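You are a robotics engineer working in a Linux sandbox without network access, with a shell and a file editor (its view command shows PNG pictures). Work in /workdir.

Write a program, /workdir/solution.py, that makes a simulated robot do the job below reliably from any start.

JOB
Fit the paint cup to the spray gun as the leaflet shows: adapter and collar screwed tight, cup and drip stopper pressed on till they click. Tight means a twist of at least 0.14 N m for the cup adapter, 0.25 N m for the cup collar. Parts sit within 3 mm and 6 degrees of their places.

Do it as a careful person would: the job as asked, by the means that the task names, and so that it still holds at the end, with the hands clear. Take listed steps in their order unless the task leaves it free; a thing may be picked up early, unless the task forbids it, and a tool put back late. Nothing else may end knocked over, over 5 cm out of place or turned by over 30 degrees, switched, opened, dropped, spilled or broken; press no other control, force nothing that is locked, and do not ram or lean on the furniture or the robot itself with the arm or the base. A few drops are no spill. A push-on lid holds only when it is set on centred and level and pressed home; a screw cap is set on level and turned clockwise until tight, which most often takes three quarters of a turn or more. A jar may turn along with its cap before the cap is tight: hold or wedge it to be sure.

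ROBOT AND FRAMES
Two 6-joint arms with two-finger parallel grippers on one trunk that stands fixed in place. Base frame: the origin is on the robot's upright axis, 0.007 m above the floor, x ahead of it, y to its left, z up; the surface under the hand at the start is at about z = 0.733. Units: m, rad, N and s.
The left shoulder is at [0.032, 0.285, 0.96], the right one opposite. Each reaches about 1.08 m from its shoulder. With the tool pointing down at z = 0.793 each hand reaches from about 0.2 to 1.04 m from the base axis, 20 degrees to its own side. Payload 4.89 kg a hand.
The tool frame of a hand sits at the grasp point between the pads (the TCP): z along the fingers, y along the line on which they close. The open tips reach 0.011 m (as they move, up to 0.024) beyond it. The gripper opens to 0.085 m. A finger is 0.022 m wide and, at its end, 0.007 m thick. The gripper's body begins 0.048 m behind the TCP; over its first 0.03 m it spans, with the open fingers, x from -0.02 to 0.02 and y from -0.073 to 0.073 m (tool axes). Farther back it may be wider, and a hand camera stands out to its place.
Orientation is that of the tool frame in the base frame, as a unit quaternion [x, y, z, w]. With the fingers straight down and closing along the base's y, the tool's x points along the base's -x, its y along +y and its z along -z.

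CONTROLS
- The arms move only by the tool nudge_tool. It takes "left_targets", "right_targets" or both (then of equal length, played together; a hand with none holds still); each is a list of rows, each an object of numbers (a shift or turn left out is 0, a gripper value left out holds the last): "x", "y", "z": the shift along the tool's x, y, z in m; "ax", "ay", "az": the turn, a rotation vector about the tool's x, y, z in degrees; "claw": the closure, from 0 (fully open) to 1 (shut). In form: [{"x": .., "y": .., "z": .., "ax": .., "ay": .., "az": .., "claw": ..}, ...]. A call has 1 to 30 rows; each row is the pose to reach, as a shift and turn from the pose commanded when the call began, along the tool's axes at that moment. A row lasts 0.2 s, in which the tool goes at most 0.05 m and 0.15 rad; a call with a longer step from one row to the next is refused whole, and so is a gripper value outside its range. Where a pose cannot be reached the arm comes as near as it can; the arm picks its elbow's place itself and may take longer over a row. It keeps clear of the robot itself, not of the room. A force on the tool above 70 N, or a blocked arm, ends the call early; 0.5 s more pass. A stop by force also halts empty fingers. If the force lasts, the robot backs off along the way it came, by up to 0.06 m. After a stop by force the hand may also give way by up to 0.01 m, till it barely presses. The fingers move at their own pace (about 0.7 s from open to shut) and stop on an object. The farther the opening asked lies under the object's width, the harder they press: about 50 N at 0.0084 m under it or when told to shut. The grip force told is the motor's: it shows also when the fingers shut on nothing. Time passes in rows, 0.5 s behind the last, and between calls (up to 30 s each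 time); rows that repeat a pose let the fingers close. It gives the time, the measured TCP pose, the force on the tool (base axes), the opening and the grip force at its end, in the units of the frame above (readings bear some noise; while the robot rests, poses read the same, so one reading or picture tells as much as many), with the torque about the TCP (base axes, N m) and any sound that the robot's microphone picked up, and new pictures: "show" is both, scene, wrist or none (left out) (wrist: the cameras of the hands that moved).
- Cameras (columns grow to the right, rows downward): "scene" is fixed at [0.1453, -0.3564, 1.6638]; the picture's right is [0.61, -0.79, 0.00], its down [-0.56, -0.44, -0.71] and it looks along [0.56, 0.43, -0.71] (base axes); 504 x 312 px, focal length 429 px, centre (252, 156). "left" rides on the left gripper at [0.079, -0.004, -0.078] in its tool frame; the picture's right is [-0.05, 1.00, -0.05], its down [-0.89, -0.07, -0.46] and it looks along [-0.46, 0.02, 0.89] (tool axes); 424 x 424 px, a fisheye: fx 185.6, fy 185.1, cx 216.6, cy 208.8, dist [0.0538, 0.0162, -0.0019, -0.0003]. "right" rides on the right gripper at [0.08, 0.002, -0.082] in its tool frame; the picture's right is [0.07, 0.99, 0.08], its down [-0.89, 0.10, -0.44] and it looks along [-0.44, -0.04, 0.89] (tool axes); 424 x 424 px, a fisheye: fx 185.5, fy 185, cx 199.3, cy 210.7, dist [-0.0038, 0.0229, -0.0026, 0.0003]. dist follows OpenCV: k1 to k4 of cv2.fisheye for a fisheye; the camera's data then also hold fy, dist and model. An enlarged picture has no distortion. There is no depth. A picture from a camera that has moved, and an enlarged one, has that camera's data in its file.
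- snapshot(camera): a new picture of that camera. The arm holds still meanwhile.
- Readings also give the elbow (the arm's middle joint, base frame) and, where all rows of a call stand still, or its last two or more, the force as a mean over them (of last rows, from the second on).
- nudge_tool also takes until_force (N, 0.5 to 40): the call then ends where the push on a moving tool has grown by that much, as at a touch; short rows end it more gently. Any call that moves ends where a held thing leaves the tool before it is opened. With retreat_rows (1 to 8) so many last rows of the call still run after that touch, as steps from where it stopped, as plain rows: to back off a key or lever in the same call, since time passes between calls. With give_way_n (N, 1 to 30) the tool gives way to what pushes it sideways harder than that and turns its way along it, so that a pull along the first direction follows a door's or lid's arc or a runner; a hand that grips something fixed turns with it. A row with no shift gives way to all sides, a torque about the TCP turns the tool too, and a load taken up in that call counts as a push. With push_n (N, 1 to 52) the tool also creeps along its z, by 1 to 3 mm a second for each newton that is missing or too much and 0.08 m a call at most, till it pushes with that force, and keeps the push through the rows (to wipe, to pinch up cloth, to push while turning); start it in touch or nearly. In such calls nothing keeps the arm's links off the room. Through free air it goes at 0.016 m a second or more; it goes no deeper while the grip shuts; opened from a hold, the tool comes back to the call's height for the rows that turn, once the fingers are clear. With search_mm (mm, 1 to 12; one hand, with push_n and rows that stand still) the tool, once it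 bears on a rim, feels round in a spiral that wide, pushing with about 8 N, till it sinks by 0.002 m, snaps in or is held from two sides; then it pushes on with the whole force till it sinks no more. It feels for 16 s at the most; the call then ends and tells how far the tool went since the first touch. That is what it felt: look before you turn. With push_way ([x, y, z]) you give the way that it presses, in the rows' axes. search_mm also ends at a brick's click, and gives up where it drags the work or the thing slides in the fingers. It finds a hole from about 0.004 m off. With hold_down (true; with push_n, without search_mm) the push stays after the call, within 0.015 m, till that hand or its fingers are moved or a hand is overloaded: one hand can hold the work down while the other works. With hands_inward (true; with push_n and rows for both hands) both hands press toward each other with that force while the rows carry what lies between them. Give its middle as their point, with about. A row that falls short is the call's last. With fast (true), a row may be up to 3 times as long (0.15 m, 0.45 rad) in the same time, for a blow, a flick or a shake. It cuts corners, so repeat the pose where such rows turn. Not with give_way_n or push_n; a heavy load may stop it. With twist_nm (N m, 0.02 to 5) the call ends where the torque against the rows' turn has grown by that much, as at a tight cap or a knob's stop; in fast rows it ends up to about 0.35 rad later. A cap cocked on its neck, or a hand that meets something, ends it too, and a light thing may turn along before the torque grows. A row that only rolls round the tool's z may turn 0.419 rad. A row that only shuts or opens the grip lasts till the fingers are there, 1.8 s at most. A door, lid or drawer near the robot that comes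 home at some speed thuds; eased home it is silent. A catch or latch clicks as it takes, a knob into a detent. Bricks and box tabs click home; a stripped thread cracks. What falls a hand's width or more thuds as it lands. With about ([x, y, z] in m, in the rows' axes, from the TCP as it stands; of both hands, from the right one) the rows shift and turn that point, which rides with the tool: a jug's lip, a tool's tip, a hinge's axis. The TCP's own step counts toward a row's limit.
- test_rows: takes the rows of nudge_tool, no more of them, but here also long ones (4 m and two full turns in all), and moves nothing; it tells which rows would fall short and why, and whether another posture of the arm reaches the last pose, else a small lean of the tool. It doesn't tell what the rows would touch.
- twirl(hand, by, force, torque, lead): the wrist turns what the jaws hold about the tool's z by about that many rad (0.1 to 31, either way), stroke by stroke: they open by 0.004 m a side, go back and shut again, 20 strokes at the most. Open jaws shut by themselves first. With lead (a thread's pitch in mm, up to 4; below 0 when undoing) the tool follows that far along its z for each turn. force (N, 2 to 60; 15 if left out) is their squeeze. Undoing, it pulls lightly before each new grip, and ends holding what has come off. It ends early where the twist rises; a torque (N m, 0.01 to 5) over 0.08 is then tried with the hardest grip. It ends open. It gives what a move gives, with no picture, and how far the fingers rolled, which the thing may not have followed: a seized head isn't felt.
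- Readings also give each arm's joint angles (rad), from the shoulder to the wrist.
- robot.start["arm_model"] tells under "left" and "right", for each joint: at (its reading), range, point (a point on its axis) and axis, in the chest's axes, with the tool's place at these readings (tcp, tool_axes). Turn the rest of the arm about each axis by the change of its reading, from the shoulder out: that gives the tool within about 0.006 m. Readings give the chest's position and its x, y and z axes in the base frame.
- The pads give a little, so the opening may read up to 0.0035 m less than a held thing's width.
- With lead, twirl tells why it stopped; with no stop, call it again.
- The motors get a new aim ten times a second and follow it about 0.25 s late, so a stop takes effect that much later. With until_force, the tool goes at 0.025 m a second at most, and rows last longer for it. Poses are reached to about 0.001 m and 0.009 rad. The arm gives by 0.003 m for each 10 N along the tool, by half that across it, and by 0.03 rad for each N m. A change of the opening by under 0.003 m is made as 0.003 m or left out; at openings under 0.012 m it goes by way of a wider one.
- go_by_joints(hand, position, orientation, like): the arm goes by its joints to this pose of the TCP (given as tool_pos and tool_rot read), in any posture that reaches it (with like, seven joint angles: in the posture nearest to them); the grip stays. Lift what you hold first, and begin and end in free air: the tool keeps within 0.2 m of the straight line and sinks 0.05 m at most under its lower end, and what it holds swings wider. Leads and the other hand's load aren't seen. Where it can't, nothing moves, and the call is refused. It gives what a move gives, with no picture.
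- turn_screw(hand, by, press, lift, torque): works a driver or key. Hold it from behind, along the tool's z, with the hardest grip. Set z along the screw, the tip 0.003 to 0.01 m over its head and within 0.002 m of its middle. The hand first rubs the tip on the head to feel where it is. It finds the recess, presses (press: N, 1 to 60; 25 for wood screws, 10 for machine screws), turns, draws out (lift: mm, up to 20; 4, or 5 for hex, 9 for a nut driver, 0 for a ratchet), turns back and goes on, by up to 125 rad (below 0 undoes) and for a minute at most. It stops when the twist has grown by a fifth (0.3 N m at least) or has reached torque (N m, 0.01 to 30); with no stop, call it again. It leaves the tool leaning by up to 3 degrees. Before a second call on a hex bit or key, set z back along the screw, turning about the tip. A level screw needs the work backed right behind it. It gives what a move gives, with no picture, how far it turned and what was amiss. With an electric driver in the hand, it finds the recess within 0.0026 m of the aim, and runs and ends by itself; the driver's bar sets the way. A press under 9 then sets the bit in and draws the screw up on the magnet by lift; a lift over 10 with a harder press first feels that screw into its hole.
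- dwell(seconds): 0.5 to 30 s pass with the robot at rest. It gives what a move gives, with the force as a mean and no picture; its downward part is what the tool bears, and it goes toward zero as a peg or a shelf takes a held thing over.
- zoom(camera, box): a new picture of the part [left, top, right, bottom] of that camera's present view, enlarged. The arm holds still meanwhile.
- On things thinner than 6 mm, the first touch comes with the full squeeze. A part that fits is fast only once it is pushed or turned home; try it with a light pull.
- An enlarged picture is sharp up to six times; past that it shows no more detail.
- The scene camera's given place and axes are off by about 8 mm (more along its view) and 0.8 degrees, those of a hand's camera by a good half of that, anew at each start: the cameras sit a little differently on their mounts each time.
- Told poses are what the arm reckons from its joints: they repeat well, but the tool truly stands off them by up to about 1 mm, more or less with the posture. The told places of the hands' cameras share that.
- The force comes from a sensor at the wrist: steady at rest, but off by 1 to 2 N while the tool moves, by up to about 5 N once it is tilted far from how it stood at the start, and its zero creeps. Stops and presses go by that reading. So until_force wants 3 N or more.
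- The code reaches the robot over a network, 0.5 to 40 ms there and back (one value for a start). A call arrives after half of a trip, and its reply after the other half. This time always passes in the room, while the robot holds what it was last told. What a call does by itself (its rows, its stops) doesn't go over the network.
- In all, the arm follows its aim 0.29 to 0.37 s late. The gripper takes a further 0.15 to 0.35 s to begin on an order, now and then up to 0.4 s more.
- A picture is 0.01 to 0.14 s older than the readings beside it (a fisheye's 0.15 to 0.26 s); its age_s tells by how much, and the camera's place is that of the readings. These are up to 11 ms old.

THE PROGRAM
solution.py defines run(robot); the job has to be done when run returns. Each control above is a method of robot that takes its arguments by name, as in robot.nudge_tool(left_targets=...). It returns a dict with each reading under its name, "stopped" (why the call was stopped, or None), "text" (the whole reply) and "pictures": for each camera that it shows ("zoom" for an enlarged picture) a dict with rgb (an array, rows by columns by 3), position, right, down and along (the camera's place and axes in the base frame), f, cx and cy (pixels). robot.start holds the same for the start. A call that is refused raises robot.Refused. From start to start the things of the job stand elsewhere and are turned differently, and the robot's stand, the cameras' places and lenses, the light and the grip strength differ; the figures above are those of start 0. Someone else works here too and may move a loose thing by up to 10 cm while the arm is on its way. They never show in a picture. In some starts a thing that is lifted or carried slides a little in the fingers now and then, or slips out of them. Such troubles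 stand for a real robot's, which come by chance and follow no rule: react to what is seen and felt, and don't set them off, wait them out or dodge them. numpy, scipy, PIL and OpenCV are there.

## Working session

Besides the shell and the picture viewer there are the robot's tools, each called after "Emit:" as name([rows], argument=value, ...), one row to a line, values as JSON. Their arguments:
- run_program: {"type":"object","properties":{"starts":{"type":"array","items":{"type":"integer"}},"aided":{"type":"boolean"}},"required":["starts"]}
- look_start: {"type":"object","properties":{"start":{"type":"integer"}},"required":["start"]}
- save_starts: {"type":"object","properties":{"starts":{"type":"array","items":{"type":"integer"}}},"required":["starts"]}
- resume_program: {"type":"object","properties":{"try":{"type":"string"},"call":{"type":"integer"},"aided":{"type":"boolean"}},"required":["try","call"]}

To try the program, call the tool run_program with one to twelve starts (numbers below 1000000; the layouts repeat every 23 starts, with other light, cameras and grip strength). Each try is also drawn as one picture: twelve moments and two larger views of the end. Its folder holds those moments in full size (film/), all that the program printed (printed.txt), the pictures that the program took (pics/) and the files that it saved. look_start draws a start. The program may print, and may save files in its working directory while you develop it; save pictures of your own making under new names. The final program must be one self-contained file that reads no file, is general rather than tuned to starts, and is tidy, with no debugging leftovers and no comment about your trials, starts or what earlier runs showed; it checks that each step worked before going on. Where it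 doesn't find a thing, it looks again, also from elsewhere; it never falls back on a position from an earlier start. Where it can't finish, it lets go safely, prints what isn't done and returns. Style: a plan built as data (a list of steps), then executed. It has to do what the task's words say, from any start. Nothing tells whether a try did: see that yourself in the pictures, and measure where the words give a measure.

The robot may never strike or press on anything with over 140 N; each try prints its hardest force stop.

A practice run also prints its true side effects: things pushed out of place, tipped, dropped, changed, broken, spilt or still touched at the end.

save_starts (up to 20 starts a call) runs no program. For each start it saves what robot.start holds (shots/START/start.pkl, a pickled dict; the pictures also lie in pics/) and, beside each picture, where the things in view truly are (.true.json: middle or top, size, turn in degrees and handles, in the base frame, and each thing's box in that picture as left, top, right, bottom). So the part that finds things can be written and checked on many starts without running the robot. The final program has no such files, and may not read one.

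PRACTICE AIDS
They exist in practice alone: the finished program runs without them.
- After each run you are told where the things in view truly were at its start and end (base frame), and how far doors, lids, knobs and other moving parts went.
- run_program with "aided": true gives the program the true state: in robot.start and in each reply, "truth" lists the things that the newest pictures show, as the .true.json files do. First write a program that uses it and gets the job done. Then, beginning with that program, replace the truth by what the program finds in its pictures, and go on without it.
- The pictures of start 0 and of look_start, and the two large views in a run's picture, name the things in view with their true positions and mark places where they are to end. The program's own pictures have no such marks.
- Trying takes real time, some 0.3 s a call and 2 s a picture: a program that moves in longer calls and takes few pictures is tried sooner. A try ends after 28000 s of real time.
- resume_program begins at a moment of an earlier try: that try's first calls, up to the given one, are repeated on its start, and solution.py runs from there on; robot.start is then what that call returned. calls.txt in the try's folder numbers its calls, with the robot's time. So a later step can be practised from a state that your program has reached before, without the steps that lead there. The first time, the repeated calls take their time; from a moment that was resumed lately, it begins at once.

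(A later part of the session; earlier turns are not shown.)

```bash
cd /workdir && for f in runs/0[23]*_start*/log.txt; do grep -H -B6 'held thing left' $f | grep -E 'route|held thing left' | tail -2 | cut -c1-220; done 2>/dev/null | head -120
```

```text
runs/025_start3/log.txt: 757.9 c473 v82   ! stopped in row 10 (right hand): the held thing left the tool; the commanded pose is now the measured one
runs/025_start3/log.txt: 757.9 c473 v82 PRINT Setback: the right hand did not get there (stopped in row 10 (right hand): the held thing left the tool; the commanded pose is now the measured one)
runs/025_start6/log.txt:1287.8 c792 v114   ! stopped in row 6 (left hand): the held thing left the tool; the commanded pose is now the measured one
runs/025_start6/log.txt:1287.8 c792 v114 PRINT Setback: the left hand did not get there (stopped in row 6 (left hand): the held thing left the tool; the commanded pose is now the measured one)
runs/027_start0/log.txt: 835.6 c434 v86   ! stopped in row 5 (left hand): the held thing left the tool; the commanded pose is now the measured one
runs/027_start1/log.txt: 870.1 c469 v89   ! stopped in row 6 (right hand): the held thing left the tool; the commanded pose is now the measured one
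runs/027_start10/log.txt: 288.1 c164 v82   ! stopped in row 5 (right hand): the held thing left the tool; the commanded pose is now the measured one
runs/027_start10/log.txt: 288.1 c164 v82 PRINT Setback: the right hand did not get there: stopped in row 5 (right hand): the held thing left the tool
runs/027_start14/log.txt: 462.8 c259 v72   ! stopped in row 6 (left hand): the held thing left the tool; the commanded pose is now the measured one
runs/027_start14/log.txt: 462.8 c259 v72 PRINT Setback: the left hand did not get there: stopped in row 6 (left hand): the held thing left the tool
runs/027_start3/log.txt: 777.1 c446 v86   ! stopped in row 6 (left hand): the held thing left the tool; the commanded pose is now the measured one
runs/027_start5/log.txt: 903.7 c473 v97   ! stopped in row 6 (right hand): the held thing left the tool; the commanded pose is now the measured one
runs/027_start8/log.txt:1043.2 c591 v110   ! stopped in row 9 (left hand): the held thing left the tool; the commanded pose is now the measured one
runs/027_start8/log.txt:1066.0 c606 v110   ! stopped in row 9 (left hand): the held thing left the tool; the commanded pose is now the measured one
runs/030_start10/log.txt: 190.3 c116 v58   ! stopped in row 6 (right hand): the held thing left the tool; the commanded pose is now the measured one
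runs/030_start10/log.txt: 190.3 c116 v58 PRINT Setback: the right hand did not get there: stopped in row 6 (right hand): the held thing left the tool
runs/030_start13/log.txt:1045.6 c565 v129   ! stopped in row 5 (right hand): the held thing left the tool; the commanded pose is now the measured one
runs/030_start2/log.txt: 156.0 c98 v51   ! stopped in row 6 (left hand): the held thing left the tool; the commanded pose is now the measured one
runs/030_start2/log.txt: 156.0 c98 v51 PRINT Setback: the left hand did not get there: stopped in row 6 (left hand): the held thing left the tool
runs/030_start7/log.txt:1031.4 c565 v187   ! stopped in row 7 (right hand): the held thing left the tool; the commanded pose is now the measured one
runs/030_start7/log.txt:1031.4 c565 v187 PRINT Setback: the right hand did not get there: stopped in row 7 (right hand): the held thing left the tool
runs/030_start9/log.txt: 800.3 c450 v94   ! stopped in row 6 (left hand): the held thing left the tool; the commanded pose is now the measured one
runs/031_start10/log.txt: 140.3 c83 v45   ! stopped in row 19 (right hand): the held thing left the tool; the commanded pose is now the measured one
runs/031_start10/log.txt: 140.3 c83 v45 PRINT Setback: the right hand did not get there: stopped in row 19 (right hand): the held thing left the tool
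runs/031_start14/log.txt: 421.7 c226 v64 PRINT Setback: the left hand did not get there: stopped in row 10 (left hand): the held thing left the tool
runs/031_start14/log.txt: 997.3 c521 v133   ! stopped in row 5 (left hand): the held thing left the tool; the commanded pose is now the measured one
runs/031_start16/log.txt:1816.8 c888 v243   ! stopped in row 6 (left hand): the held thing left the tool; the commanded pose is now the measured one
runs/031_start18/log.txt: 795.2 c434 v140   ! stopped in row 4 (left hand): the held thing left the tool; the commanded pose is now the measured one
runs/031_start18/log.txt: 795.2 c434 v140 PRINT Setback: the left hand did not get there: stopped in row 4 (left hand): the held thing left the tool
runs/031_start2/log.txt: 610.2 c345 v113   ! stopped in row 14 (right hand): the held thing left the tool; the commanded pose is now the measured one
runs/031_start2/log.txt: 610.2 c345 v113 PRINT Setback: the right hand did not get there: stopped in row 14 (right hand): the held thing left the tool
runs/031_start7/log.txt: 217.0 c126 v59   ! stopped in row 11 (right hand): the held thing left the tool; the commanded pose is now the measured one
runs/031_start7/log.txt: 217.0 c126 v59 PRINT Setback: the right hand did not get there: stopped in row 11 (right hand): the held thing left the tool
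runs/032_start0/log.txt:1145.2 c641 v115   ! stopped in row 5 (right hand): the held thing left the tool; the commanded pose is now the measured one
runs/032_start1/log.txt:1192.7 c625 v177   ! stopped in row 6 (right hand): the held thing left the tool; the commanded pose is now the measured one
runs/032_start11/log.txt: 598.0 c332 v95 PRINT Setback: the right hand did not get there: stopped in row 7 (right hand): the held thing left the tool
runs/032_start11/log.txt: 946.2 c511 v128   ! stopped in row 6 (right hand): the held thing left the tool; the commanded pose is now the measured one
runs/032_start12/log.txt:1058.4 c595 v157   ! stopped in row 6 (left hand): the held thing left the tool; the commanded pose is now the measured one
runs/032_start3/log.txt:1241.5 c647 v171   ! stopped in row 6 (left hand): the held thing left the tool; the commanded pose is now the measured one
runs/032_start4/log.txt: 912.9 c511 v132   ! stopped in row 5 (left hand): the held thing left the tool; the commanded pose is now the measured one
runs/032_start6/log.txt: 990.6 c519 v126   ! stopped in row 5 (right hand): the held thing left the tool; the commanded pose is now the measured one
runs/032_start8/log.txt: 787.2 c434 v126 PRINT Setback: the right hand did not get there: stopped in row 9 (right hand): the held thing left the tool
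runs/032_start8/log.txt:1098.5 c589 v149   ! stopped in row 5 (left hand): the held thing left the tool; the commanded pose is now the measured one
runs/032_start9/log.txt: 810.6 c430 v98   ! stopped in row 6 (left hand): the held thing left the tool; the commanded pose is now the measured one
runs/033_start25/log.txt: 731.6 c427 v86   ! stopped in row 2 (right hand): the held thing left the tool; the commanded pose is now the measured one
runs/033_start25/log.txt: 739.2 c434 v86   ! stopped in row 6 (right hand): the held thing left the tool; the commanded pose is now the measured one
runs/033_start28/log.txt: 544.3 c278 v64 PRINT Setback: the right hand did not get there: stopped in row 7 (right hand): the held thing left the tool
runs/033_start28/log.txt: 960.4 c473 v105   ! stopped in row 5 (right hand): the held thing left the tool; the commanded pose is now the measured one
runs/033_start30/log.txt: 806.6 c422 v93   ! stopped in row 4 (left hand): the held thing left the tool; the commanded pose is now the measured one
runs/033_start31/log.txt: 779.9 c406 v86   ! stopped in row 6 (left hand): the held thing left the tool; the commanded pose is now the measured one
runs/033_start33/log.txt: 204.4 c115 v57 PRINT Setback: the right hand did not get there: stopped in row 6 (right hand): the held thing left the tool
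runs/033_start33/log.txt: 858.2 c456 v105   ! stopped in row 6 (right hand): the held thing left the tool; the commanded pose is now the measured one
runs/033_start34/log.txt: 808.3 c447 v112   ! stopped in row 6 (right hand): the held thing left the tool; the commanded pose is now the measured one
runs/033_start36/log.txt: 805.4 c448 v93   ! stopped in row 6 (left hand): the held thing left the tool; the commanded pose is now the measured one
runs/033_start37/log.txt: 162.1 c98 v51 PRINT Setback: the left hand did not get there: stopped in row 5 (left hand): the held thing left the tool
runs/033_start37/log.txt: 761.6 c412 v94   ! stopped in row 5 (left hand): the held thing left the tool; the commanded pose is now the measured one
runs/033_start39/log.txt: 130.7 c80 v45 PRINT Setback: the left hand did not get there: stopped in row 5 (left hand): the held thing left the tool
runs/033_start39/log.txt: 806.2 c414 v92   ! stopped in row 5 (right hand): the held thing left the tool; the commanded pose is now the measured one
runs/033_start40/log.txt: 872.4 c451 v101   ! stopped in row 6 (right hand): the held thing left the tool; the commanded pose is now the measured one
runs/033_start42/log.txt: 775.4 c413 v90   ! stopped in row 6 (right hand): the held thing left the tool; the commanded pose is now the measured one
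runs/034_start24/log.txt: 439.6 c253 v58 PRINT Setback: the right hand did not get there: stopped in row 15 (right hand): the held thing left the tool
runs/034_start24/log.txt: 921.5 c491 v107   ! stopped in row 5 (right hand): the held thing left the tool; the commanded pose is now the measured one
runs/034_start26/log.txt:1021.7 c528 v101   ! stopped in row 6 (left hand): the held thing left the tool; the commanded pose is now the measured one
runs/034_start27/log.txt: 704.4 c377 v86   ! stopped in row 4 (right hand): the held thing left the tool; the commanded pose is now the measured one
runs/034_start29/log.txt: 741.9 c396 v107   ! stopped in row 11 (left hand): the held thing left the tool; the commanded pose is now the measured one
runs/034_start29/log.txt: 741.9 c396 v107 PRINT Setback: the left hand did not get there: stopped in row 11 (left hand): the held thing left the tool
runs/034_start32/log.txt: 983.9 c514 v118   ! stopped in row 6 (left hand): the held thing left the tool; the commanded pose is now the measured one
runs/034_start35/log.txt:1393.6 c688 v234   ! stopped in row 5 (left hand): the held thing left the tool; the commanded pose is now the measured one
runs/034_start46/log.txt: 855.8 c457 v92   ! stopped in row 6 (left hand): the held thing left the tool; the commanded pose is now the measured one
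runs/034_start48/log.txt: 871.2 c477 v102   ! stopped in row 6 (right hand): the held thing left the tool; the commanded pose is now the measured one
runs/034_start53/log.txt: 513.0 c276 v74   ! stopped in row 7 (right hand): the held thing left the tool; the commanded pose is now the measured one
runs/034_start53/log.txt: 513.0 c276 v74 PRINT Setback: the right hand did not get there: stopped in row 7 (right hand): the held thing left the tool
runs/034_start56/log.txt: 892.9 c479 v106   ! stopped in row 6 (right hand): the held thing left the tool; the commanded pose is now the measured one
```

```bash
cd /workdir && ls runs/034_start29; sed -n '390,400p' runs/034_start29/calls.txt | cut -c1-400; grep -v -E 'rival|perch|twist|stroke|trimmed' runs/034_start29/log.txt | awk '$1>705 && $1<760' | cut -c1-240
```

```text
calls.txt
film
film.png
log.txt
pics
printed.txt
solution.py
state0.pkl
state130.pkl
state138.pkl
state164.pkl
state168.pkl
state284.pkl
state309.pkl
state320.pkl
state337.pkl
state365.pkl
state385.pkl
state398.pkl
state453.pkl
state496.pkl
state557.pkl
state608.pkl
state651.pkl
state70.pkl
state706.pkl
state762.pkl
state85.pkl
views.pkl
390 730.6 s nudge_tool
391 730.6 s zoom
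392 733.5 s nudge_tool
393 733.5 s zoom
394 735.7 s nudge_tool
395 737.5 s nudge_tool
396 741.9 s nudge_tool
397 743.2 s nudge_tool
398 745.0 s nudge_tool
399 747.6 s nudge_tool
400 747.7 s zoom
 708.2 c380 v102   load 0.7698 [ 0.567  -0.3371 -1.0164] 0.5169 0.7698 prior (true [ 0.3 -0.5 -0.1] tilt 0/0) seen (true [-0.1 -0.2  1. ] tilt 0/0)
 712.3 c382 v102   at [ 0.09   -0.1926  0.0465] proud 0.04655
 712.3 c382 v102   at [ 0.09   -0.1926  0.0465] proud 0.04655
 715.8 c385 v103   seat [ 0.6638 -0.2717 -1.1783] 0.2057 (true [ 1.  -0.   0.8] tilt 0/0)
 715.8 c385 v103 STEP set the collar on the cup
 723.5 c389 v105 located <collar [701.9 169.1 735.5] ax [0. 0. 1.] x1.045> (true [ 1.1 -0.1  0.8] tilt 0/0)
 723.5 c389 v105   seat [-149.0865  -17.9349 -216.0656] 0.0001146 (true [-148.   -18.  -215.3] tilt 0/0)
 723.5 c389 v105 carry 0.3561 left None pick (h 165 lean 0 roll 0) place (h 165 lean 0 roll 0) seat <collar [ 0.   0.  21.2] ax [ 0.  0. -1.] x1.045>
 730.6 c391 v106   there 0.7215 [ 0.2839 -0.1502  0.    ] (true [0.8 0.1 0.8] tilt 0/0)
 733.5 c393 v107   there 0.6066 [-0.1836  0.1611  0.    ] (true [ 1.  -0.1  0.7] tilt 0/0)
 737.5 c395 v107    route [0.2, 0.2] [0.0108 0.0099] [70 17  7] [70 17 16] [80 17 37] [85 19 29]
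 741.9 c396 v107   ! heard: thud
 741.9 c396 v107   ! stopped in row 11 (left hand): the held thing left the tool; the commanded pose is now the measured one
 741.9 c396 v107 PRINT Setback: the left hand did not get there: stopped in row 11 (left hand): the held thing left the tool
 743.2 c397 v107   ! heard: thud
 745.0 c398 v107 STEP set the collar on the cup
 751.0 c402 v109    candidate 0.302 <collar [839.6 105.5 765.4] ax [-1.  0.  0.] x1.050> (true [-3892.8 -1385.5  -740.4] tilt 90/90)
 751.0 c402 v109    candidate 0.2939 <collar [823.  216.1 761.3] ax [ 0.  0. -1.] x1.050> (true [-3889.  -1496.1  -723.5] tilt 90/180)
 751.0 c402 v109    candidate 0.2673 <collar [821.8 203.5 765.4] ax [-1.  0.  0.] x1.050> (true [-3875.1 -1483.5  -740.4] tilt 90/90)
```

```bash
cd /workdir && grep -v -E 'rival|perch|twist|stroke|trimmed' runs/034_start35/log.txt | awk '$1>120 && $1<800' | cut -c1-200 | grep -v -E ' there | load | at ' | head -120
```

```text
 127.4 c80 v45    route [0.2, 0.2] [0.0318 0.0374] [93 15  9] [93 10 11] [90 -2 25] [88 -5 22]
 139.7 c88 v47   seat [ 0.0683 -0.0511 -0.0728] 0.1482 (true [-1.4  0.8  0.8] tilt 0/0)
 139.7 c88 v47 STEP set the adapter on the inlet
 155.3 c94 v49 located <adapter [ 805.3 -289.2  741. ] ax [0. 0. 1.] x1.065> (true [-0.3  0.2 -0.1] tilt 0/0)
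 155.3 c94 v49   seat [ -74.1555 -232.4136 -131.0182] 0.0001146 (true [ -74.5 -232.2 -131.1] tilt 0/0)
 155.3 c94 v49 carry 0.5467 right None pick (h 180 lean -15 roll 0) place (h 255 lean -15 roll 0) seat <adapter [ 6.8  0.  26.1] ax [-0.259  0.    -0.966] x1.065>
 165.9 c100 v51    route [0.2, 0.2] [0.0166 0.0194] [ 81 -29   8] [ 82 -27  13] [ 88 -10  26] [88 -6 21]
 168.9 c101 v51   ! heard: thud
 168.9 c101 v51 DROP cup adapter 3 16 <adapter [ 885.8 -139.3  942. ] ax [0.025 0.019 0.999] x1.065>
 168.9 c101 v51 PRINT Setback: something has fallen
 172.2 c103 v51 STEP set the adapter on the inlet
 179.0 c107 v53    candidate 0.4722 <adapter [782.1 126.9 753. ] ax [-0.766 -0.643  0.   ] x1.064> (true [  41.7 -262.9    2. ] tilt 0/90)
 179.0 c107 v53    candidate 0.4476 <adapter [878.8 171.1 753. ] ax [1. 0. 0.] x1.064> (true [ -79.9 -316.1    2. ] tilt 0/90)
 179.0 c107 v53    candidate 0.3578 <adapter [873.6  70.5 753. ] ax [0.174 0.985 0.   ] x1.064> (true [ -63.1 -229.3    2. ] tilt 0/90)
 253.3 c147 v75    candidate 0.3521 <adapter [840.4 -25.3 753. ] ax [0.174 0.985 0.   ] x1.064> (true [ -29.8 -133.5    2. ] tilt 0/90)
 253.3 c147 v75    candidate 0.3304 <adapter [1170.5  264.3  753. ] ax [-0.174  0.985  0.   ] x1.064> (true [-355.1 -423.2    2. ] tilt 0/90)
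 253.3 c147 v75    candidate 0.2993 <adapter [682.5 -82.6 753. ] ax [1. 0. 0.] x1.064> (true [116.4 -62.4   2. ] tilt 0/90)
 253.3 c147 v75    candidate 0.6746 <cup [703.9 146.4 766.8] ax [1. 0. 0.] x1.064> (true [-1.9 -1.4  0.2] tilt 90/90)
 253.3 c147 v75    candidate 0.5887 <cup [ 697.4 -100.4  820.8] ax [ 0.  0. -1.] x1.064> (true [ 44.6 245.4 -13.8] tilt 90/180)
 253.3 c147 v75    candidate 0.2697 <cup [1035.4  -41.   766.8] ax [1. 0. 0.] x1.064> (true [-333.4  186.     0.2] tilt 90/90)
 253.3 c147 v75    candidate 0.7107 <sieve [ 790.7 -181.   740.9] ax [0. 0. 1.] x1.064> (true [ 0.3 -0.   0.2] tilt 0/0)
 253.3 c147 v75    candidate 0.858 <lid [ 701.9 -101.6  740.9] ax [0. 0. 1.] x1.064> (true [ 0.1 -0.4  0.4] tilt 0/0)
 253.3 c147 v75    candidate 0.4837 <lid [764.7 142.4 772.4] ax [ 0.  0. -1.] x1.064> (true [ -62.7 -244.4    0.4] tilt 0/180)
 253.3 c147 v75    candidate 0.447 <lid [1083.1  -53.8  769.4] ax [ 0.522  0.438 -0.731] x1.064> (true [-389.3  -55.1   -0.9] tilt 0/137)
 253.3 c147 v75    candidate 0.8138 <collar [ 691.8 -378.5  766.7] ax [ 0.  0. -1.] x1.064> (true [0.2 0.5 0.2] tilt 0/180)
 253.3 c147 v75    candidate 0.2998 <collar [ 697.6 -346.7  770.9] ax [-0.5   -0.866  0.   ] x1.064> (true [  0.9 -20.1 -16.9] tilt 0/90)
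 253.3 c147 v75    candidate 0.6831 <stopper [920.8 249.3 748.9] ax [0.174 0.985 0.   ] x1.064> (true [-0.5  0.8  0.1] tilt 90/90)
 253.3 c147 v75 loose <adapter [840.4 -25.3 753. ] ax [0.174 0.985 0.   ] x1.064> <cup [703.9 146.4 766.8] ax [1. 0. 0.] x1.064> <sieve [ 790.7 -181.   740.9] ax [0. 0. 1.] x1.064> <lid [ 701.9 -101.6
 253.3 c147 v75    candidate 0.3521 <adapter [840.4 -25.3 753. ] ax [0.174 0.985 0.   ] x1.064> (true [ -29.8 -133.5    2. ] tilt 0/90)
 253.3 c147 v75    candidate 0.3085 <adapter [1170.5  264.3  753. ] ax [-0.174  0.985  0.   ] x1.064> (true [-355.1 -423.2    2. ] tilt 0/90)
 253.3 c147 v75    candidate 0.2993 <adapter [682.5 -82.6 753. ] ax [1. 0. 0.] x1.064> (true [116.4 -62.4   2. ] tilt 0/90)
 317.0 c165 v83 PRINT Setback: the cup adapter is not to be found
 317.0 c165 v83 STEP set the adapter on the inlet
 358.0 c191 v99    candidate 0.3418 <adapter [ 803.9 -145.   740.9] ax [0. 0. 1.] x1.064> (true [ 9.1 -0.   0. ] tilt 0/0)
 358.0 c191 v99    candidate 0.3404 <adapter [1175.9  253.9  753. ] ax [-0.174  0.985  0.   ] x1.064> (true [-360.4 -412.8    2. ] tilt 0/90)
 358.0 c191 v99    candidate 0.3399 <adapter [844.7  -8.8 740.9] ax [0. 0. 1.] x1.064> (true [ -31.7 -136.2    0. ] tilt 0/0)
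 358.0 c191 v99    candidate 0.6737 <cup [701.8 147.2 766.8] ax [1. 0. 0.] x1.064> (true [ 0.2 -2.2  0.2] tilt 90/90)
 358.0 c191 v99    candidate 0.5516 <cup [703.9 -95.2 820.8] ax [ 0.  0. -1.] x1.064> (true [ 38.1 240.2 -13.8] tilt 90/180)
 358.0 c191 v99    candidate 0.3022 <cup [1073.7  -43.6  740.9] ax [0. 0. 1.] x1.064> (true [-331.7  188.6  -13.8] tilt 90/0)
 358.0 c191 v99    candidate 0.8155 <sieve [ 790.5 -180.8  740.9] ax [0. 0. 1.] x1.064> (true [ 0.5 -0.2  0.2] tilt 0/0)
 358.0 c191 v99    candidate 0.8567 <lid [ 702.6 -100.9  740.9] ax [0. 0. 1.] x1.064> (true [-0.6 -1.1  0.4] tilt 0/0)
 358.0 c191 v99    candidate 0.4736 <lid [763.4 142.9 772.4] ax [ 0.  0. -1.] x1.064> (true [ -61.4 -244.9    0.4] tilt 0/180)
 358.0 c191 v99    candidate 0.266 <lid [1080.7  -50.4  769.4] ax [ 0.641  0.233 -0.731] x1.064> (true [-388.8  -55.3   -0.9] tilt 0/137)
 358.0 c191 v99    candidate 0.824 <collar [ 692.  -378.3  766.7] ax [ 0.  0. -1.] x1.064> (true [0.  0.3 0.2] tilt 0/180)
 358.0 c191 v99    candidate 0.2263 <collar [858.  -29.  770.9] ax [-1.  0.  0.] x1.064> (true [-153.1 -349.   -16.9] tilt 0/90)
 358.0 c191 v99    candidate 0.6895 <stopper [924.1 251.2 743.4] ax [-0.146  0.826  0.545] x1.064> (true [-0.7  0.5  0.1] tilt 90/57)
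 358.0 c191 v99 loose <adapter [ 803.9 -145.   740.9] ax [0. 0. 1.] x1.064> <cup [701.8 147.2 766.8] ax [1. 0. 0.] x1.064> <sieve [ 790.5 -180.8  740.9] ax [0. 0. 1.] x1.064> <lid [ 702.6 -100.9  740.
 358.0 c191 v99    candidate 0.3418 <adapter [ 803.9 -145.   740.9] ax [0. 0. 1.] x1.064> (true [ 9.1 -0.   0. ] tilt 0/0)
 358.0 c191 v99    candidate 0.3399 <adapter [844.7  -8.8 740.9] ax [0. 0. 1.] x1.064> (true [ -31.7 -136.2    0. ] tilt 0/0)
 358.0 c191 v99    candidate 0.3266 <adapter [ 904.5 -163.2  740.9] ax [0. 0. 1.] x1.064> (true [-91.5  18.2   0. ] tilt 0/0)
 404.5 c207 v107 PRINT Setback: the cup adapter is not to be found
 404.5 c207 v107 STEP set the adapter on the inlet
 413.9 c211 v109    candidate 0.3858 <adapter [834.3 -12.5 753. ] ax [1. 0. 0.] x1.064> (true [ -35.4 -132.5    2. ] tilt 0/90)
 413.9 c211 v109    candidate 0.374 <adapter [ 803.1 -186.7  753. ] ax [-0.94   0.342  0.   ] x1.064> (true [23.1 36.8  2. ] tilt 0/90)
 413.9 c211 v109    candidate 0.3351 <adapter [ 804.7 -144.9  740.9] ax [0. 0. 1.] x1.064> (true [ 8.3 -0.1  0. ] tilt 0/0)
 483.7 c249 v131    candidate 0.3776 <adapter [713.4 663.1 753. ] ax [ 0.94  -0.342  0.   ] x1.064> (true [  86.4 -803.3    2. ] tilt 0/90)
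 483.7 c249 v131    candidate 0.3308 <adapter [ 818.8 -145.3  753. ] ax [-1.  0.  0.] x1.064> (true [8.3 0.3 2. ] tilt 0/90)
 483.7 c249 v131    candidate 0.3084 <adapter [846.1  -7.6 740.9] ax [0. 0. 1.] x1.064> (true [ -33.1 -137.4    0. ] tilt 0/0)
 483.7 c249 v131    candidate 0.6734 <cup [704.  147.2 766.8] ax [1. 0. 0.] x1.064> (true [-1.9 -2.2  0.2] tilt 90/90)
 483.7 c249 v131    candidate 0.6033 <cup [ 698.1 -101.1  820.8] ax [ 0.  0. -1.] x1.064> (true [ 43.9 246.1 -13.8] tilt 90/180)
 483.7 c249 v131    candidate 0.3775 <cup [1057.7  -51.   766.8] ax [1. 0. 0.] x1.064> (true [-355.6  196.     0.2] tilt 90/90)
 483.7 c249 v131    candidate 0.7711 <sieve [ 790.9 -180.9  740.9] ax [0. 0. 1.] x1.064> (true [ 0.1 -0.1  0.2] tilt 0/0)
 483.7 c249 v131    candidate 0.8758 <lid [ 703.  -101.6  740.9] ax [0. 0. 1.] x1.064> (true [-1.  -0.4  0.4] tilt 0/0)
 483.7 c249 v131    candidate 0.4366 <lid [762.8 148.5 772.4] ax [ 0.  0. -1.] x1.064> (true [ -60.8 -250.5    0.4] tilt 0/180)
 483.7 c249 v131    candidate 0.4087 <lid [1082.4  -49.4  769.4] ax [ 0.682  0.    -0.731] x1.064> (true [-391.1  -52.6   -0.9] tilt 0/137)
 483.7 c249 v131    candidate 0.8056 <collar [ 691.5 -378.5  766.7] ax [ 0.  0. -1.] x1.064> (true [0.5 0.5 0.2] tilt 0/180)
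 483.7 c249 v131    candidate 0.3274 <collar [ 693.5 -346.7  770.9] ax [-0.174 -0.985  0.   ] x1.064> (true [  0.7 -18.6 -16.9] tilt 0/90)
 483.7 c249 v131    candidate 0.2537 <collar [854.2 -23.8 740.9] ax [0. 0. 1.] x1.064> (true [-162.2 -354.2    0.2] tilt 0/0)
 483.7 c249 v131    candidate 0.6742 <stopper [920.9 249.4 748.9] ax [0.174 0.985 0.   ] x1.064> (true [-0.7  0.7  0.1] tilt 90/90)
 483.7 c249 v131 loose <adapter [713.4 663.1 753. ] ax [ 0.94  -0.342  0.   ] x1.064> <cup [704.  147.2 766.8] ax [1. 0. 0.] x1.064> <sieve [ 790.9 -180.9  740.9] ax [0. 0. 1.] x1.064> <lid [ 703.  -1
 483.7 c249 v131    candidate 0.342 <adapter [713.4 663.1 753. ] ax [ 0.94  -0.342  0.   ] x1.064> (true [  86.4 -803.3    2. ] tilt 0/90)
 483.7 c249 v131    candidate 0.3308 <adapter [ 818.8 -145.3  753. ] ax [-1.  0.  0.] x1.064> (true [8.3 0.3 2. ] tilt 0/90)
 483.7 c249 v131    candidate 0.3084 <adapter [846.1  -7.6 740.9] ax [0. 0. 1.] x1.064> (true [ -33.1 -137.4    0. ] tilt 0/0)
 542.7 c267 v139 PRINT Setback: the cup adapter is not to be found
 542.7 c267 v139 STEP set the adapter on the inlet
 556.4 c271 v141    candidate 0.4422 <adapter [776.  107.6 753. ] ax [-0.174  0.985  0.   ] x1.064> (true [  39.5 -266.4    2. ] tilt 0/90)
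 556.4 c271 v141    candidate 0.3348 <adapter [834.  -19.7 753. ] ax [0.94  0.342 0.   ] x1.064> (true [ -34.3 -130.1    2. ] tilt 0/90)
 556.4 c271 v141    candidate 0.3221 <adapter [1073.   -29.5  753. ] ax [-0.174  0.985  0.   ] x1.064> (true [-257.5 -129.4    2. ] tilt 0/90)
 642.4 c312 v163    candidate 0.4207 <adapter [ 813.8 -139.1  753. ] ax [-0.94  -0.342  0.   ] x1.064> (true [12.5 -1.1  2. ] tilt 0/90)
 642.4 c312 v163    candidate 0.3636 <adapter [844.1  -9.4 740.9] ax [0. 0. 1.] x1.064> (true [ -31.1 -135.6    0. ] tilt 0/0)
 642.4 c312 v163    candidate 0.3357 <adapter [884.1 650.  753. ] ax [1. 0. 0.] x1.064> (true [ -85.2 -795.     2. ] tilt 0/90)
 642.4 c312 v163    candidate 0.6893 <cup [703.2 146.6 766.8] ax [1. 0. 0.] x1.064> (true [-1.1 -1.6  0.2] tilt 90/90)
 642.4 c312 v163    candidate 0.5599 <cup [ 698.4 -102.6  820.8] ax [ 0.  0. -1.] x1.064> (true [ 43.6 247.6 -13.8] tilt 90/180)
 642.4 c312 v163    candidate 0.484 <cup [1090.2  -47.9  820.8] ax [ 0.  0. -1.] x1.064> (true [-348.2  192.9  -13.8] tilt 90/180)
 642.4 c312 v163    candidate 0.7718 <sieve [ 790.9 -180.6  740.9] ax [0. 0. 1.] x1.064> (true [ 0.1 -0.4  0.2] tilt 0/0)
 642.4 c312 v163    candidate 0.8704 <lid [ 702.1 -101.3  740.9] ax [0. 0. 1.] x1.064> (true [-0.1 -0.7  0.4] tilt 0/0)
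 642.4 c312 v163    candidate 0.4794 <lid [762.7 144.4 772.4] ax [ 0.  0. -1.] x1.064> (true [ -60.7 -246.4    0.4] tilt 0/180)
 642.4 c312 v163    candidate 0.4634 <lid [1083.8  -56.5  769.4] ax [ 0.522  0.438 -0.731] x1.064> (true [-390.   -52.4   -0.9] tilt 0/137)
 642.4 c312 v163    candidate 0.8051 <collar [ 692.  -378.7  766.7] ax [ 0.  0. -1.] x1.064> (true [-0.   0.7  0.2] tilt 0/180)
 642.4 c312 v163    candidate 0.2049 <collar [831.1 -21.7 770.9] ax [1. 0. 0.] x1.064> (true [-152.  -356.3  -16.9] tilt 0/90)
 642.4 c312 v163    candidate 0.6721 <stopper [927.4 252.  743.4] ax [-0.419  0.726  0.545] x1.064> (true [-1.2  0.7  0.1] tilt 90/57)
 642.4 c312 v163 loose <adapter [ 813.8 -139.1  753. ] ax [-0.94  -0.342  0.   ] x1.064> <cup [703.2 146.6 766.8] ax [1. 0. 0.] x1.064> <sieve [ 790.9 -180.6  740.9] ax [0. 0. 1.] x1.064> <lid [ 702.1
 642.4 c312 v163    candidate 0.4207 <adapter [ 813.8 -139.1  753. ] ax [-0.94  -0.342  0.   ] x1.064> (true [12.5 -1.1  2. ] tilt 0/90)
 642.4 c312 v163    candidate 0.3636 <adapter [844.1  -9.4 740.9] ax [0. 0. 1.] x1.064> (true [ -31.1 -135.6    0. ] tilt 0/0)
 642.4 c312 v163    candidate 0.3161 <adapter [ 711.9 -383.9  753. ] ax [-0.5   -0.866  0.   ] x1.064> (true [108.1 251.1   2. ] tilt 0/90)
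 695.4 c329 v171 PRINT Setback: the cup adapter is not to be found
 695.4 c329 v171 STEP set the adapter on the inlet
 737.4 c355 v187    candidate 0.3934 <adapter [ 814.2 -139.3  753. ] ax [-0.94  -0.342  0.   ] x1.064> (true [12.  -0.9  2. ] tilt 0/90)
 737.4 c355 v187    candidate 0.3334 <adapter [846.3   2.8 753. ] ax [-0.174 -0.985  0.   ] x1.064> (true [ -30.9 -133.9    2. ] tilt 0/90)
 737.4 c355 v187    candidate 0.2447 <adapter [ 903.5 -146.3  753. ] ax [ 0.174 -0.985  0.   ] x1.064> (true [-93.   15.2   2. ] tilt 0/90)
 737.4 c355 v187    candidate 0.6883 <cup [702.9 146.6 766.8] ax [1. 0. 0.] x1.064> (true [-0.8 -1.6  0.2] tilt 90/90)
 737.4 c355 v187    candidate 0.5388 <cup [ 701.6 -107.4  820.8] ax [ 0.  0. -1.] x1.064> (true [ 40.4 252.4 -13.8] tilt 90/180)
 737.4 c355 v187    candidate 0.2699 <cup [701.5 -76.2 740.9] ax [0. 0. 1.] x1.064> (true [ 40.5 221.2 -13.8] tilt 90/0)
 737.4 c355 v187    candidate 0.7975 <sieve [ 791.1 -180.8  740.9] ax [0. 0. 1.] x1.064> (true [-0.1 -0.2  0.2] tilt 0/0)
 737.4 c355 v187    candidate 0.8699 <lid [ 702.1 -101.7  740.9] ax [0. 0. 1.] x1.064> (true [-0.1 -0.3  0.4] tilt 0/0)
 737.4 c355 v187    candidate 0.5226 <lid [763.7 144.5 772.4] ax [ 0.  0. -1.] x1.064> (true [ -61.7 -246.5    0.4] tilt 0/180)
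 737.4 c355 v187    candidate 0.4004 <lid [1083.3  -56.   769.4] ax [ 0.522  0.438 -0.731] x1.064> (true [-389.5  -52.9   -0.9] tilt 0/137)
 737.4 c355 v187    candidate 0.8276 <collar [ 691.6 -379.2  766.7] ax [ 0.  0. -1.] x1.064> (true [0.4 1.2 0.2] tilt 0/180)
 737.4 c355 v187    candidate 0.218 <collar [856.5 -21.4 770.9] ax [-1.  0.  0.] x1.064> (true [-151.5 -356.6  -16.9] tilt 0/90)
 737.4 c355 v187    candidate 0.21 <collar [553.6 288.2 740.9] ax [0. 0. 1.] x1.064> (true [ 138.4 -666.2    0.2] tilt 0/0)
 737.4 c355 v187    candidate 0.6957 <stopper [920.7 249.6 748.9] ax [0.174 0.985 0.   ] x1.064> (true [-0.5  0.5  0.1] tilt 90/90)
 737.4 c355 v187 loose <adapter [ 814.2 -139.3  753. ] ax [-0.94  -0.342  0.   ] x1.064> <cup [702.9 146.6 766.8] ax [1. 0. 0.] x1.064> <sieve [ 791.1 -180.8  740.9] ax [0. 0. 1.] x1.064> <lid [ 702.1
 737.4 c355 v187    candidate 0.3934 <adapter [ 814.2 -139.3  753. ] ax [-0.94  -0.342  0.   ] x1.064> (true [12.  -0.9  2. ] tilt 0/90)
 737.4 c355 v187    candidate 0.3334 <adapter [846.3   2.8 753. ] ax [-0.174 -0.985  0.   ] x1.064> (true [ -30.9 -133.9    2. ] tilt 0/90)
 737.4 c355 v187    candidate 0.2527 <adapter [ 706.6 -351.2  753. ] ax [-0.5   -0.866  0.   ] x1.064> (true [113.4 218.4   2. ] tilt 0/90)
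 755.8 c359 v189 located <adapter [ 812.8 -144.9  740.9] ax [0. 0. 1.] x1.066> (true [ 0.2 -0.1 -0.1] tilt 0/0)
 755.8 c359 v189   seat [ -66.7086  -88.0381 -131.0863] 0.0001146 (true [ -66.5  -88.2 -131.1] tilt 0/0)
 768.1 c363 v191   seat [-0.9331  0.2428  1.1738] 1.333 (true [-1.4  0.8  0.8] tilt 0/0)
 768.1 c363 v191 carry 4.407 right None pick (h 215 lean -15 roll 0) place (h 255 lean -15 roll 0) seat <adapter [ 6.8  0.  26.1] ax [-0.259  0.    -0.966] x1.066>
 780.8 c369 v193    route [0.2, 0.2] [0.0082 0.0191] [ 81 -14   8] [ 76 -15  12] [84 -7 26] [88 -6 21]
```

```bash
cd /workdir && cat dev/g_cell.py
```

```text
# ---------------------------------------------------------------- the robot at its bench

class Cell:
    """The two hands, and what they know of the bench and the things on it."""

    def __init__(self, robot):
        self.hands = [Hand(robot, name) for name in ("left", "right")]
        self.random = np.random.default_rng(0)
        self.middle = np.mean([hand.pose[1, 3] for hand in self.hands])
        self.bench, self.size = 0.738, 1.0  # nominal, until they are measured
        self.loose, self.fitted = {}, {}  # the parts on the bench and on the gun, by shape
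        self.gun, self.gun_points = None, np.zeros((0, 3))
        self.views = []  # of the whole bench
        self.setbacks = 0  # with the present part
        unseen = self.grid(0.02).reshape(-1, 3)
        self.clutter = unseen + UP * np.interp(unseen[:, :1], (0.95, 1.05), (0.15, 0.27))

    @property
    def clicked(self):
        """Whether the part put on last has clicked home."""
        return any(hand.clicked for hand in self.hands)

    def grid(self, step):
        return plane_grid(np.array([0.9, self.middle, self.bench]), (0.45, 0.8), step)

    def whim(self):
        """A random cost that makes a step go about it differently after each setback."""
        return 0.4 * self.setbacks * self.random.random()

    def other(self, hand):
        return self.hands[hand is self.hands[0]]

    def nearer(self, point):
        return min(self.hands, key=lambda hand: norm(point - hand.arm.base))

    def known_points(self, without=None):
        bodies = [*self.loose.values(), *self.fitted.values()]
        return np.concatenate([self.gun_points] + [body.surface() for body in bodies if body.shape is not without])

    def space(self, hand, without=None, alone=False):
        """The room that a hand has, now or with the other one parked."""
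        other = self.other(hand)
        balls = other.balls(other.arm.joints(other.parking) if alone else other.joints, other.gap)
        return Space(hand, balls, self.bench, np.r_[self.clutter, self.known_points(without)])

    def park(self, hand):
        if norm((hand.pose - hand.parking)[:3, 3]) > 0.01:
            self.space(hand).travel(hand.parking)

    def travel(self, hand, pose, gap=None):
        self.park(self.other(hand))
        self.space(hand).travel(pose, gap)

    def face(self, hand, point, heading, lean, distance):
        """Point a hand's camera at a point, from as near to the given attitude (degrees) as there is room and sight."""
        space, bearing = self.space(hand, alone=True), hand.arm.bearing(point)
        poses = [hand.aimed(point, attitude(bearing + (heading + more) * DEG, (lean + steeper) * DEG), distance * far)
                 for far in (1, 1.25, 1.6, 2) for steeper in (0, -10, 10, -20, 20, -35, 35, -55, 55, -75, 75, 90)
                 for more in range(0, 360, 20) if abs(lean + steeper) < 75]
        eyes = np.array([apply(pose, hand.camera.mount[:3, 3]) for pose in poses]) - point
        lines = point + unit(eyes)[:, None] * np.linspace(0.075, distance, 8)[:, None]
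        costs = (norm(eyes - eyes[0]) / distance + 0.2 * norm([turn_between(poses[0], pose) for pose in poses])
                 + 30 * np.maximum(0.03 - space.things.query(lines)[0].min(1), 0))
        for index in np.argsort(costs):
            if space.room_for([poses[index]], OPEN) > 0.025:
                return self.travel(hand, poses[index], OPEN)
        raise Setback(f"the {hand.name} camera cannot be brought to bear")

    def calibrate(self, hand):
        spot = np.array([0.74, self.middle + 0.15 * hand.arm.side, self.bench])
        if hand.camera.bench_colour is not None:  # it has been tried here before
            spot[:2] += self.random.uniform([-0.03, -0.15], [0.03, 0.15])
        views, pads = [], []
        for heading, lean in ((40, 35), (100, -15), (180, 0), (180, -25), (260, -15), (320, 35)):
            self.face(hand, spot, heading, lean, 0.35)
            views.append(hand.look(spot, 0.11))
            pads.append(hand.look(apply(hand.pose, [0, 0, 0.005]), OPEN / 2 + 0.012))
        pads[0].rgb = np.median([view.rgb for view in pads], axis=0)  # what lies behind the fingers drops out
        self.bench = calibrate(hand.camera, views, pads[:1], spot)
        hand.camera.calibrated = True

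    def survey(self):
        """Take views of the whole bench; from other places, and farther out, if it has been done before."""
        again, self.views = bool(self.views), []
        for hand in self.hands:
            if not hand.camera.calibrated:
                self.calibrate(hand)
            for aside in (0.03, 0.22, 0.42, 0.6)[:3 + again]:
                point = np.array([0.77, self.middle + aside * hand.arm.side, self.bench])
                point[:2] += again * self.random.uniform(-0.07, 0.07, 2)
                self.face(hand, point, 320, 22, 0.44)
                self.views += [hand.look(point + [ahead, 0, 0], 0.22) for ahead in (-0.11, 0.11)]

    def map_bench(self):
        """Note where the loose parts and all other things are in the views of the whole bench."""
        self.loose = {shape: body for shape, body in self.loose.items() if self.is_over_inlet(body)}
        for shape in PARTS:
            if shape not in self.fitted and (found := self.candidates(shape, self.views, self.gun[:3, 3])):
                self.loose.setdefault(shape, found[0])
        self.map_clutter()
        note('loose', *self.loose.values())  #DBG

    def map_clutter(self):
        self.clutter = find_clutter(self.views, self.grid(0.005), self.known_points(), self.gun[:3, 3])

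    def candidates(self, shape, views, near):
        """The few places on the bench that look most like the part, with a leaning to those near a point."""
        scored = [(score - 0.5 * max(norm(body.middle - near) - 0.25, 0), body)
                  for score, body in sightings(shape, views, self.bench, self.size)
                  if norm(body.middle - self.nearer(body.middle).arm.base) < 1.15]
        found = []
        for score, body in sorted(scored, key=lambda item: -item[0]):
            if score > 0.2 and len(found) < 3 and all(norm(body.middle - other.middle) > 0.025 for other in found):
                note('   candidate', score, body, truth_of(self, body))  #DBG
                found.append(body)
        return found

    def measure_inlet(self, hand, near):
        views = []
        for heading, lean in ((225, -20), (180, 5), (135, -20)):
            self.face(hand, near, heading, lean, 0.2)
            views.append(hand.look(near, 0.035))
        inlet, support = find_inlet(views, near, self.size)
        note('inlet', hand.name, inlet, support, (inlet.top - near) / MM)  #DBG
        if support < 0.3:
            raise Setback("the gun's inlet is not to be seen")
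        hand.inlet = inlet.top

    def look_twice(self, point, radius, lean=-20, distance=0.24):
        """Views of a point from two sides; after a setback, from others than before."""
        hand, views = self.nearer(point), []
        swing = min(self.setbacks, 3) * self.random.uniform(-15, 15)
        for heading in (215, 145):
            self.face(hand, point, heading + swing, lean, distance)
            views.append(hand.look(point, radius))
        return views

    def is_over_inlet(self, body):
        return norm((body.middle - self.gun[:3, 3])[:2]) < 0.035 and body.middle[2] > self.gun[2, 3] - 0.02

    def examine(self, guess):
        """Look closely at where a part is thought to be. Gives it, or None if it is not there."""
        views = self.look_twice(guess.middle, guess.extent + 0.03)
        in_seat = self.is_over_inlet(guess) and recognise_fitted(guess, views)
        return in_seat or recognise(replace(guess, size=self.size), views, self.bench)

    def guesses(self, seat):
        """Places to look for a part: where it was, round about there, anywhere on the bench, and in its seat."""
        shape, last = seat.shape, self.loose.get(seat.shape, seat)
        spot = np.r_[last.middle[:2], self.bench]
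        if self.is_over_inlet(last):
            yield seat
        if self.setbacks % 3 < 2:  # every third try begins with a fresh map
            if last.middle[2] < self.bench + last.extent + 0.01:
                yield last
            yield from self.candidates(shape, self.look_twice(spot, 0.19, -5, 0.36), spot)
        self.survey()
        self.map_bench()
        for guess in self.candidates(shape, self.views, spot):
            self.loose[shape] = guess
            self.map_clutter()
            yield guess
        self.loose[shape] = last
        yield seat

    def locate(self, seat):
        for guess in self.guesses(seat):
            if body := self.examine(guess):
                self.loose[seat.shape] = body
                note('located', body, truth_of(self, body))  #DBG
                return body
        raise Setback(f"the {seat.shape.name} is not to be found")

    def seat(self, shape, height, hand=None):
        """The part in its place on the gun."""
        inlet = hand.inlet if hand else self.gun[:3, 3]
        return Body(shape, inlet + height * self.size * MM * UP, UP, self.size)

    def free_spot(self, shape):
        """A spot on the bench near the gun, with room round it, that both hands reach."""
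        spots = self.grid(0.01).reshape(-1, 3)
        spots = spots[norm((spots - self.gun[:3, 3])[:, :2]) < 0.21]
        room = cKDTree(np.r_[self.clutter, self.known_points(shape)][:, :2]).query(spots[:, :2])[0]
        far = np.max([norm(spots - hand.arm.base) for hand in self.hands], axis=0)
        return spots[np.argmax(np.minimum(room, 0.08) - 0.1 * far)]
```

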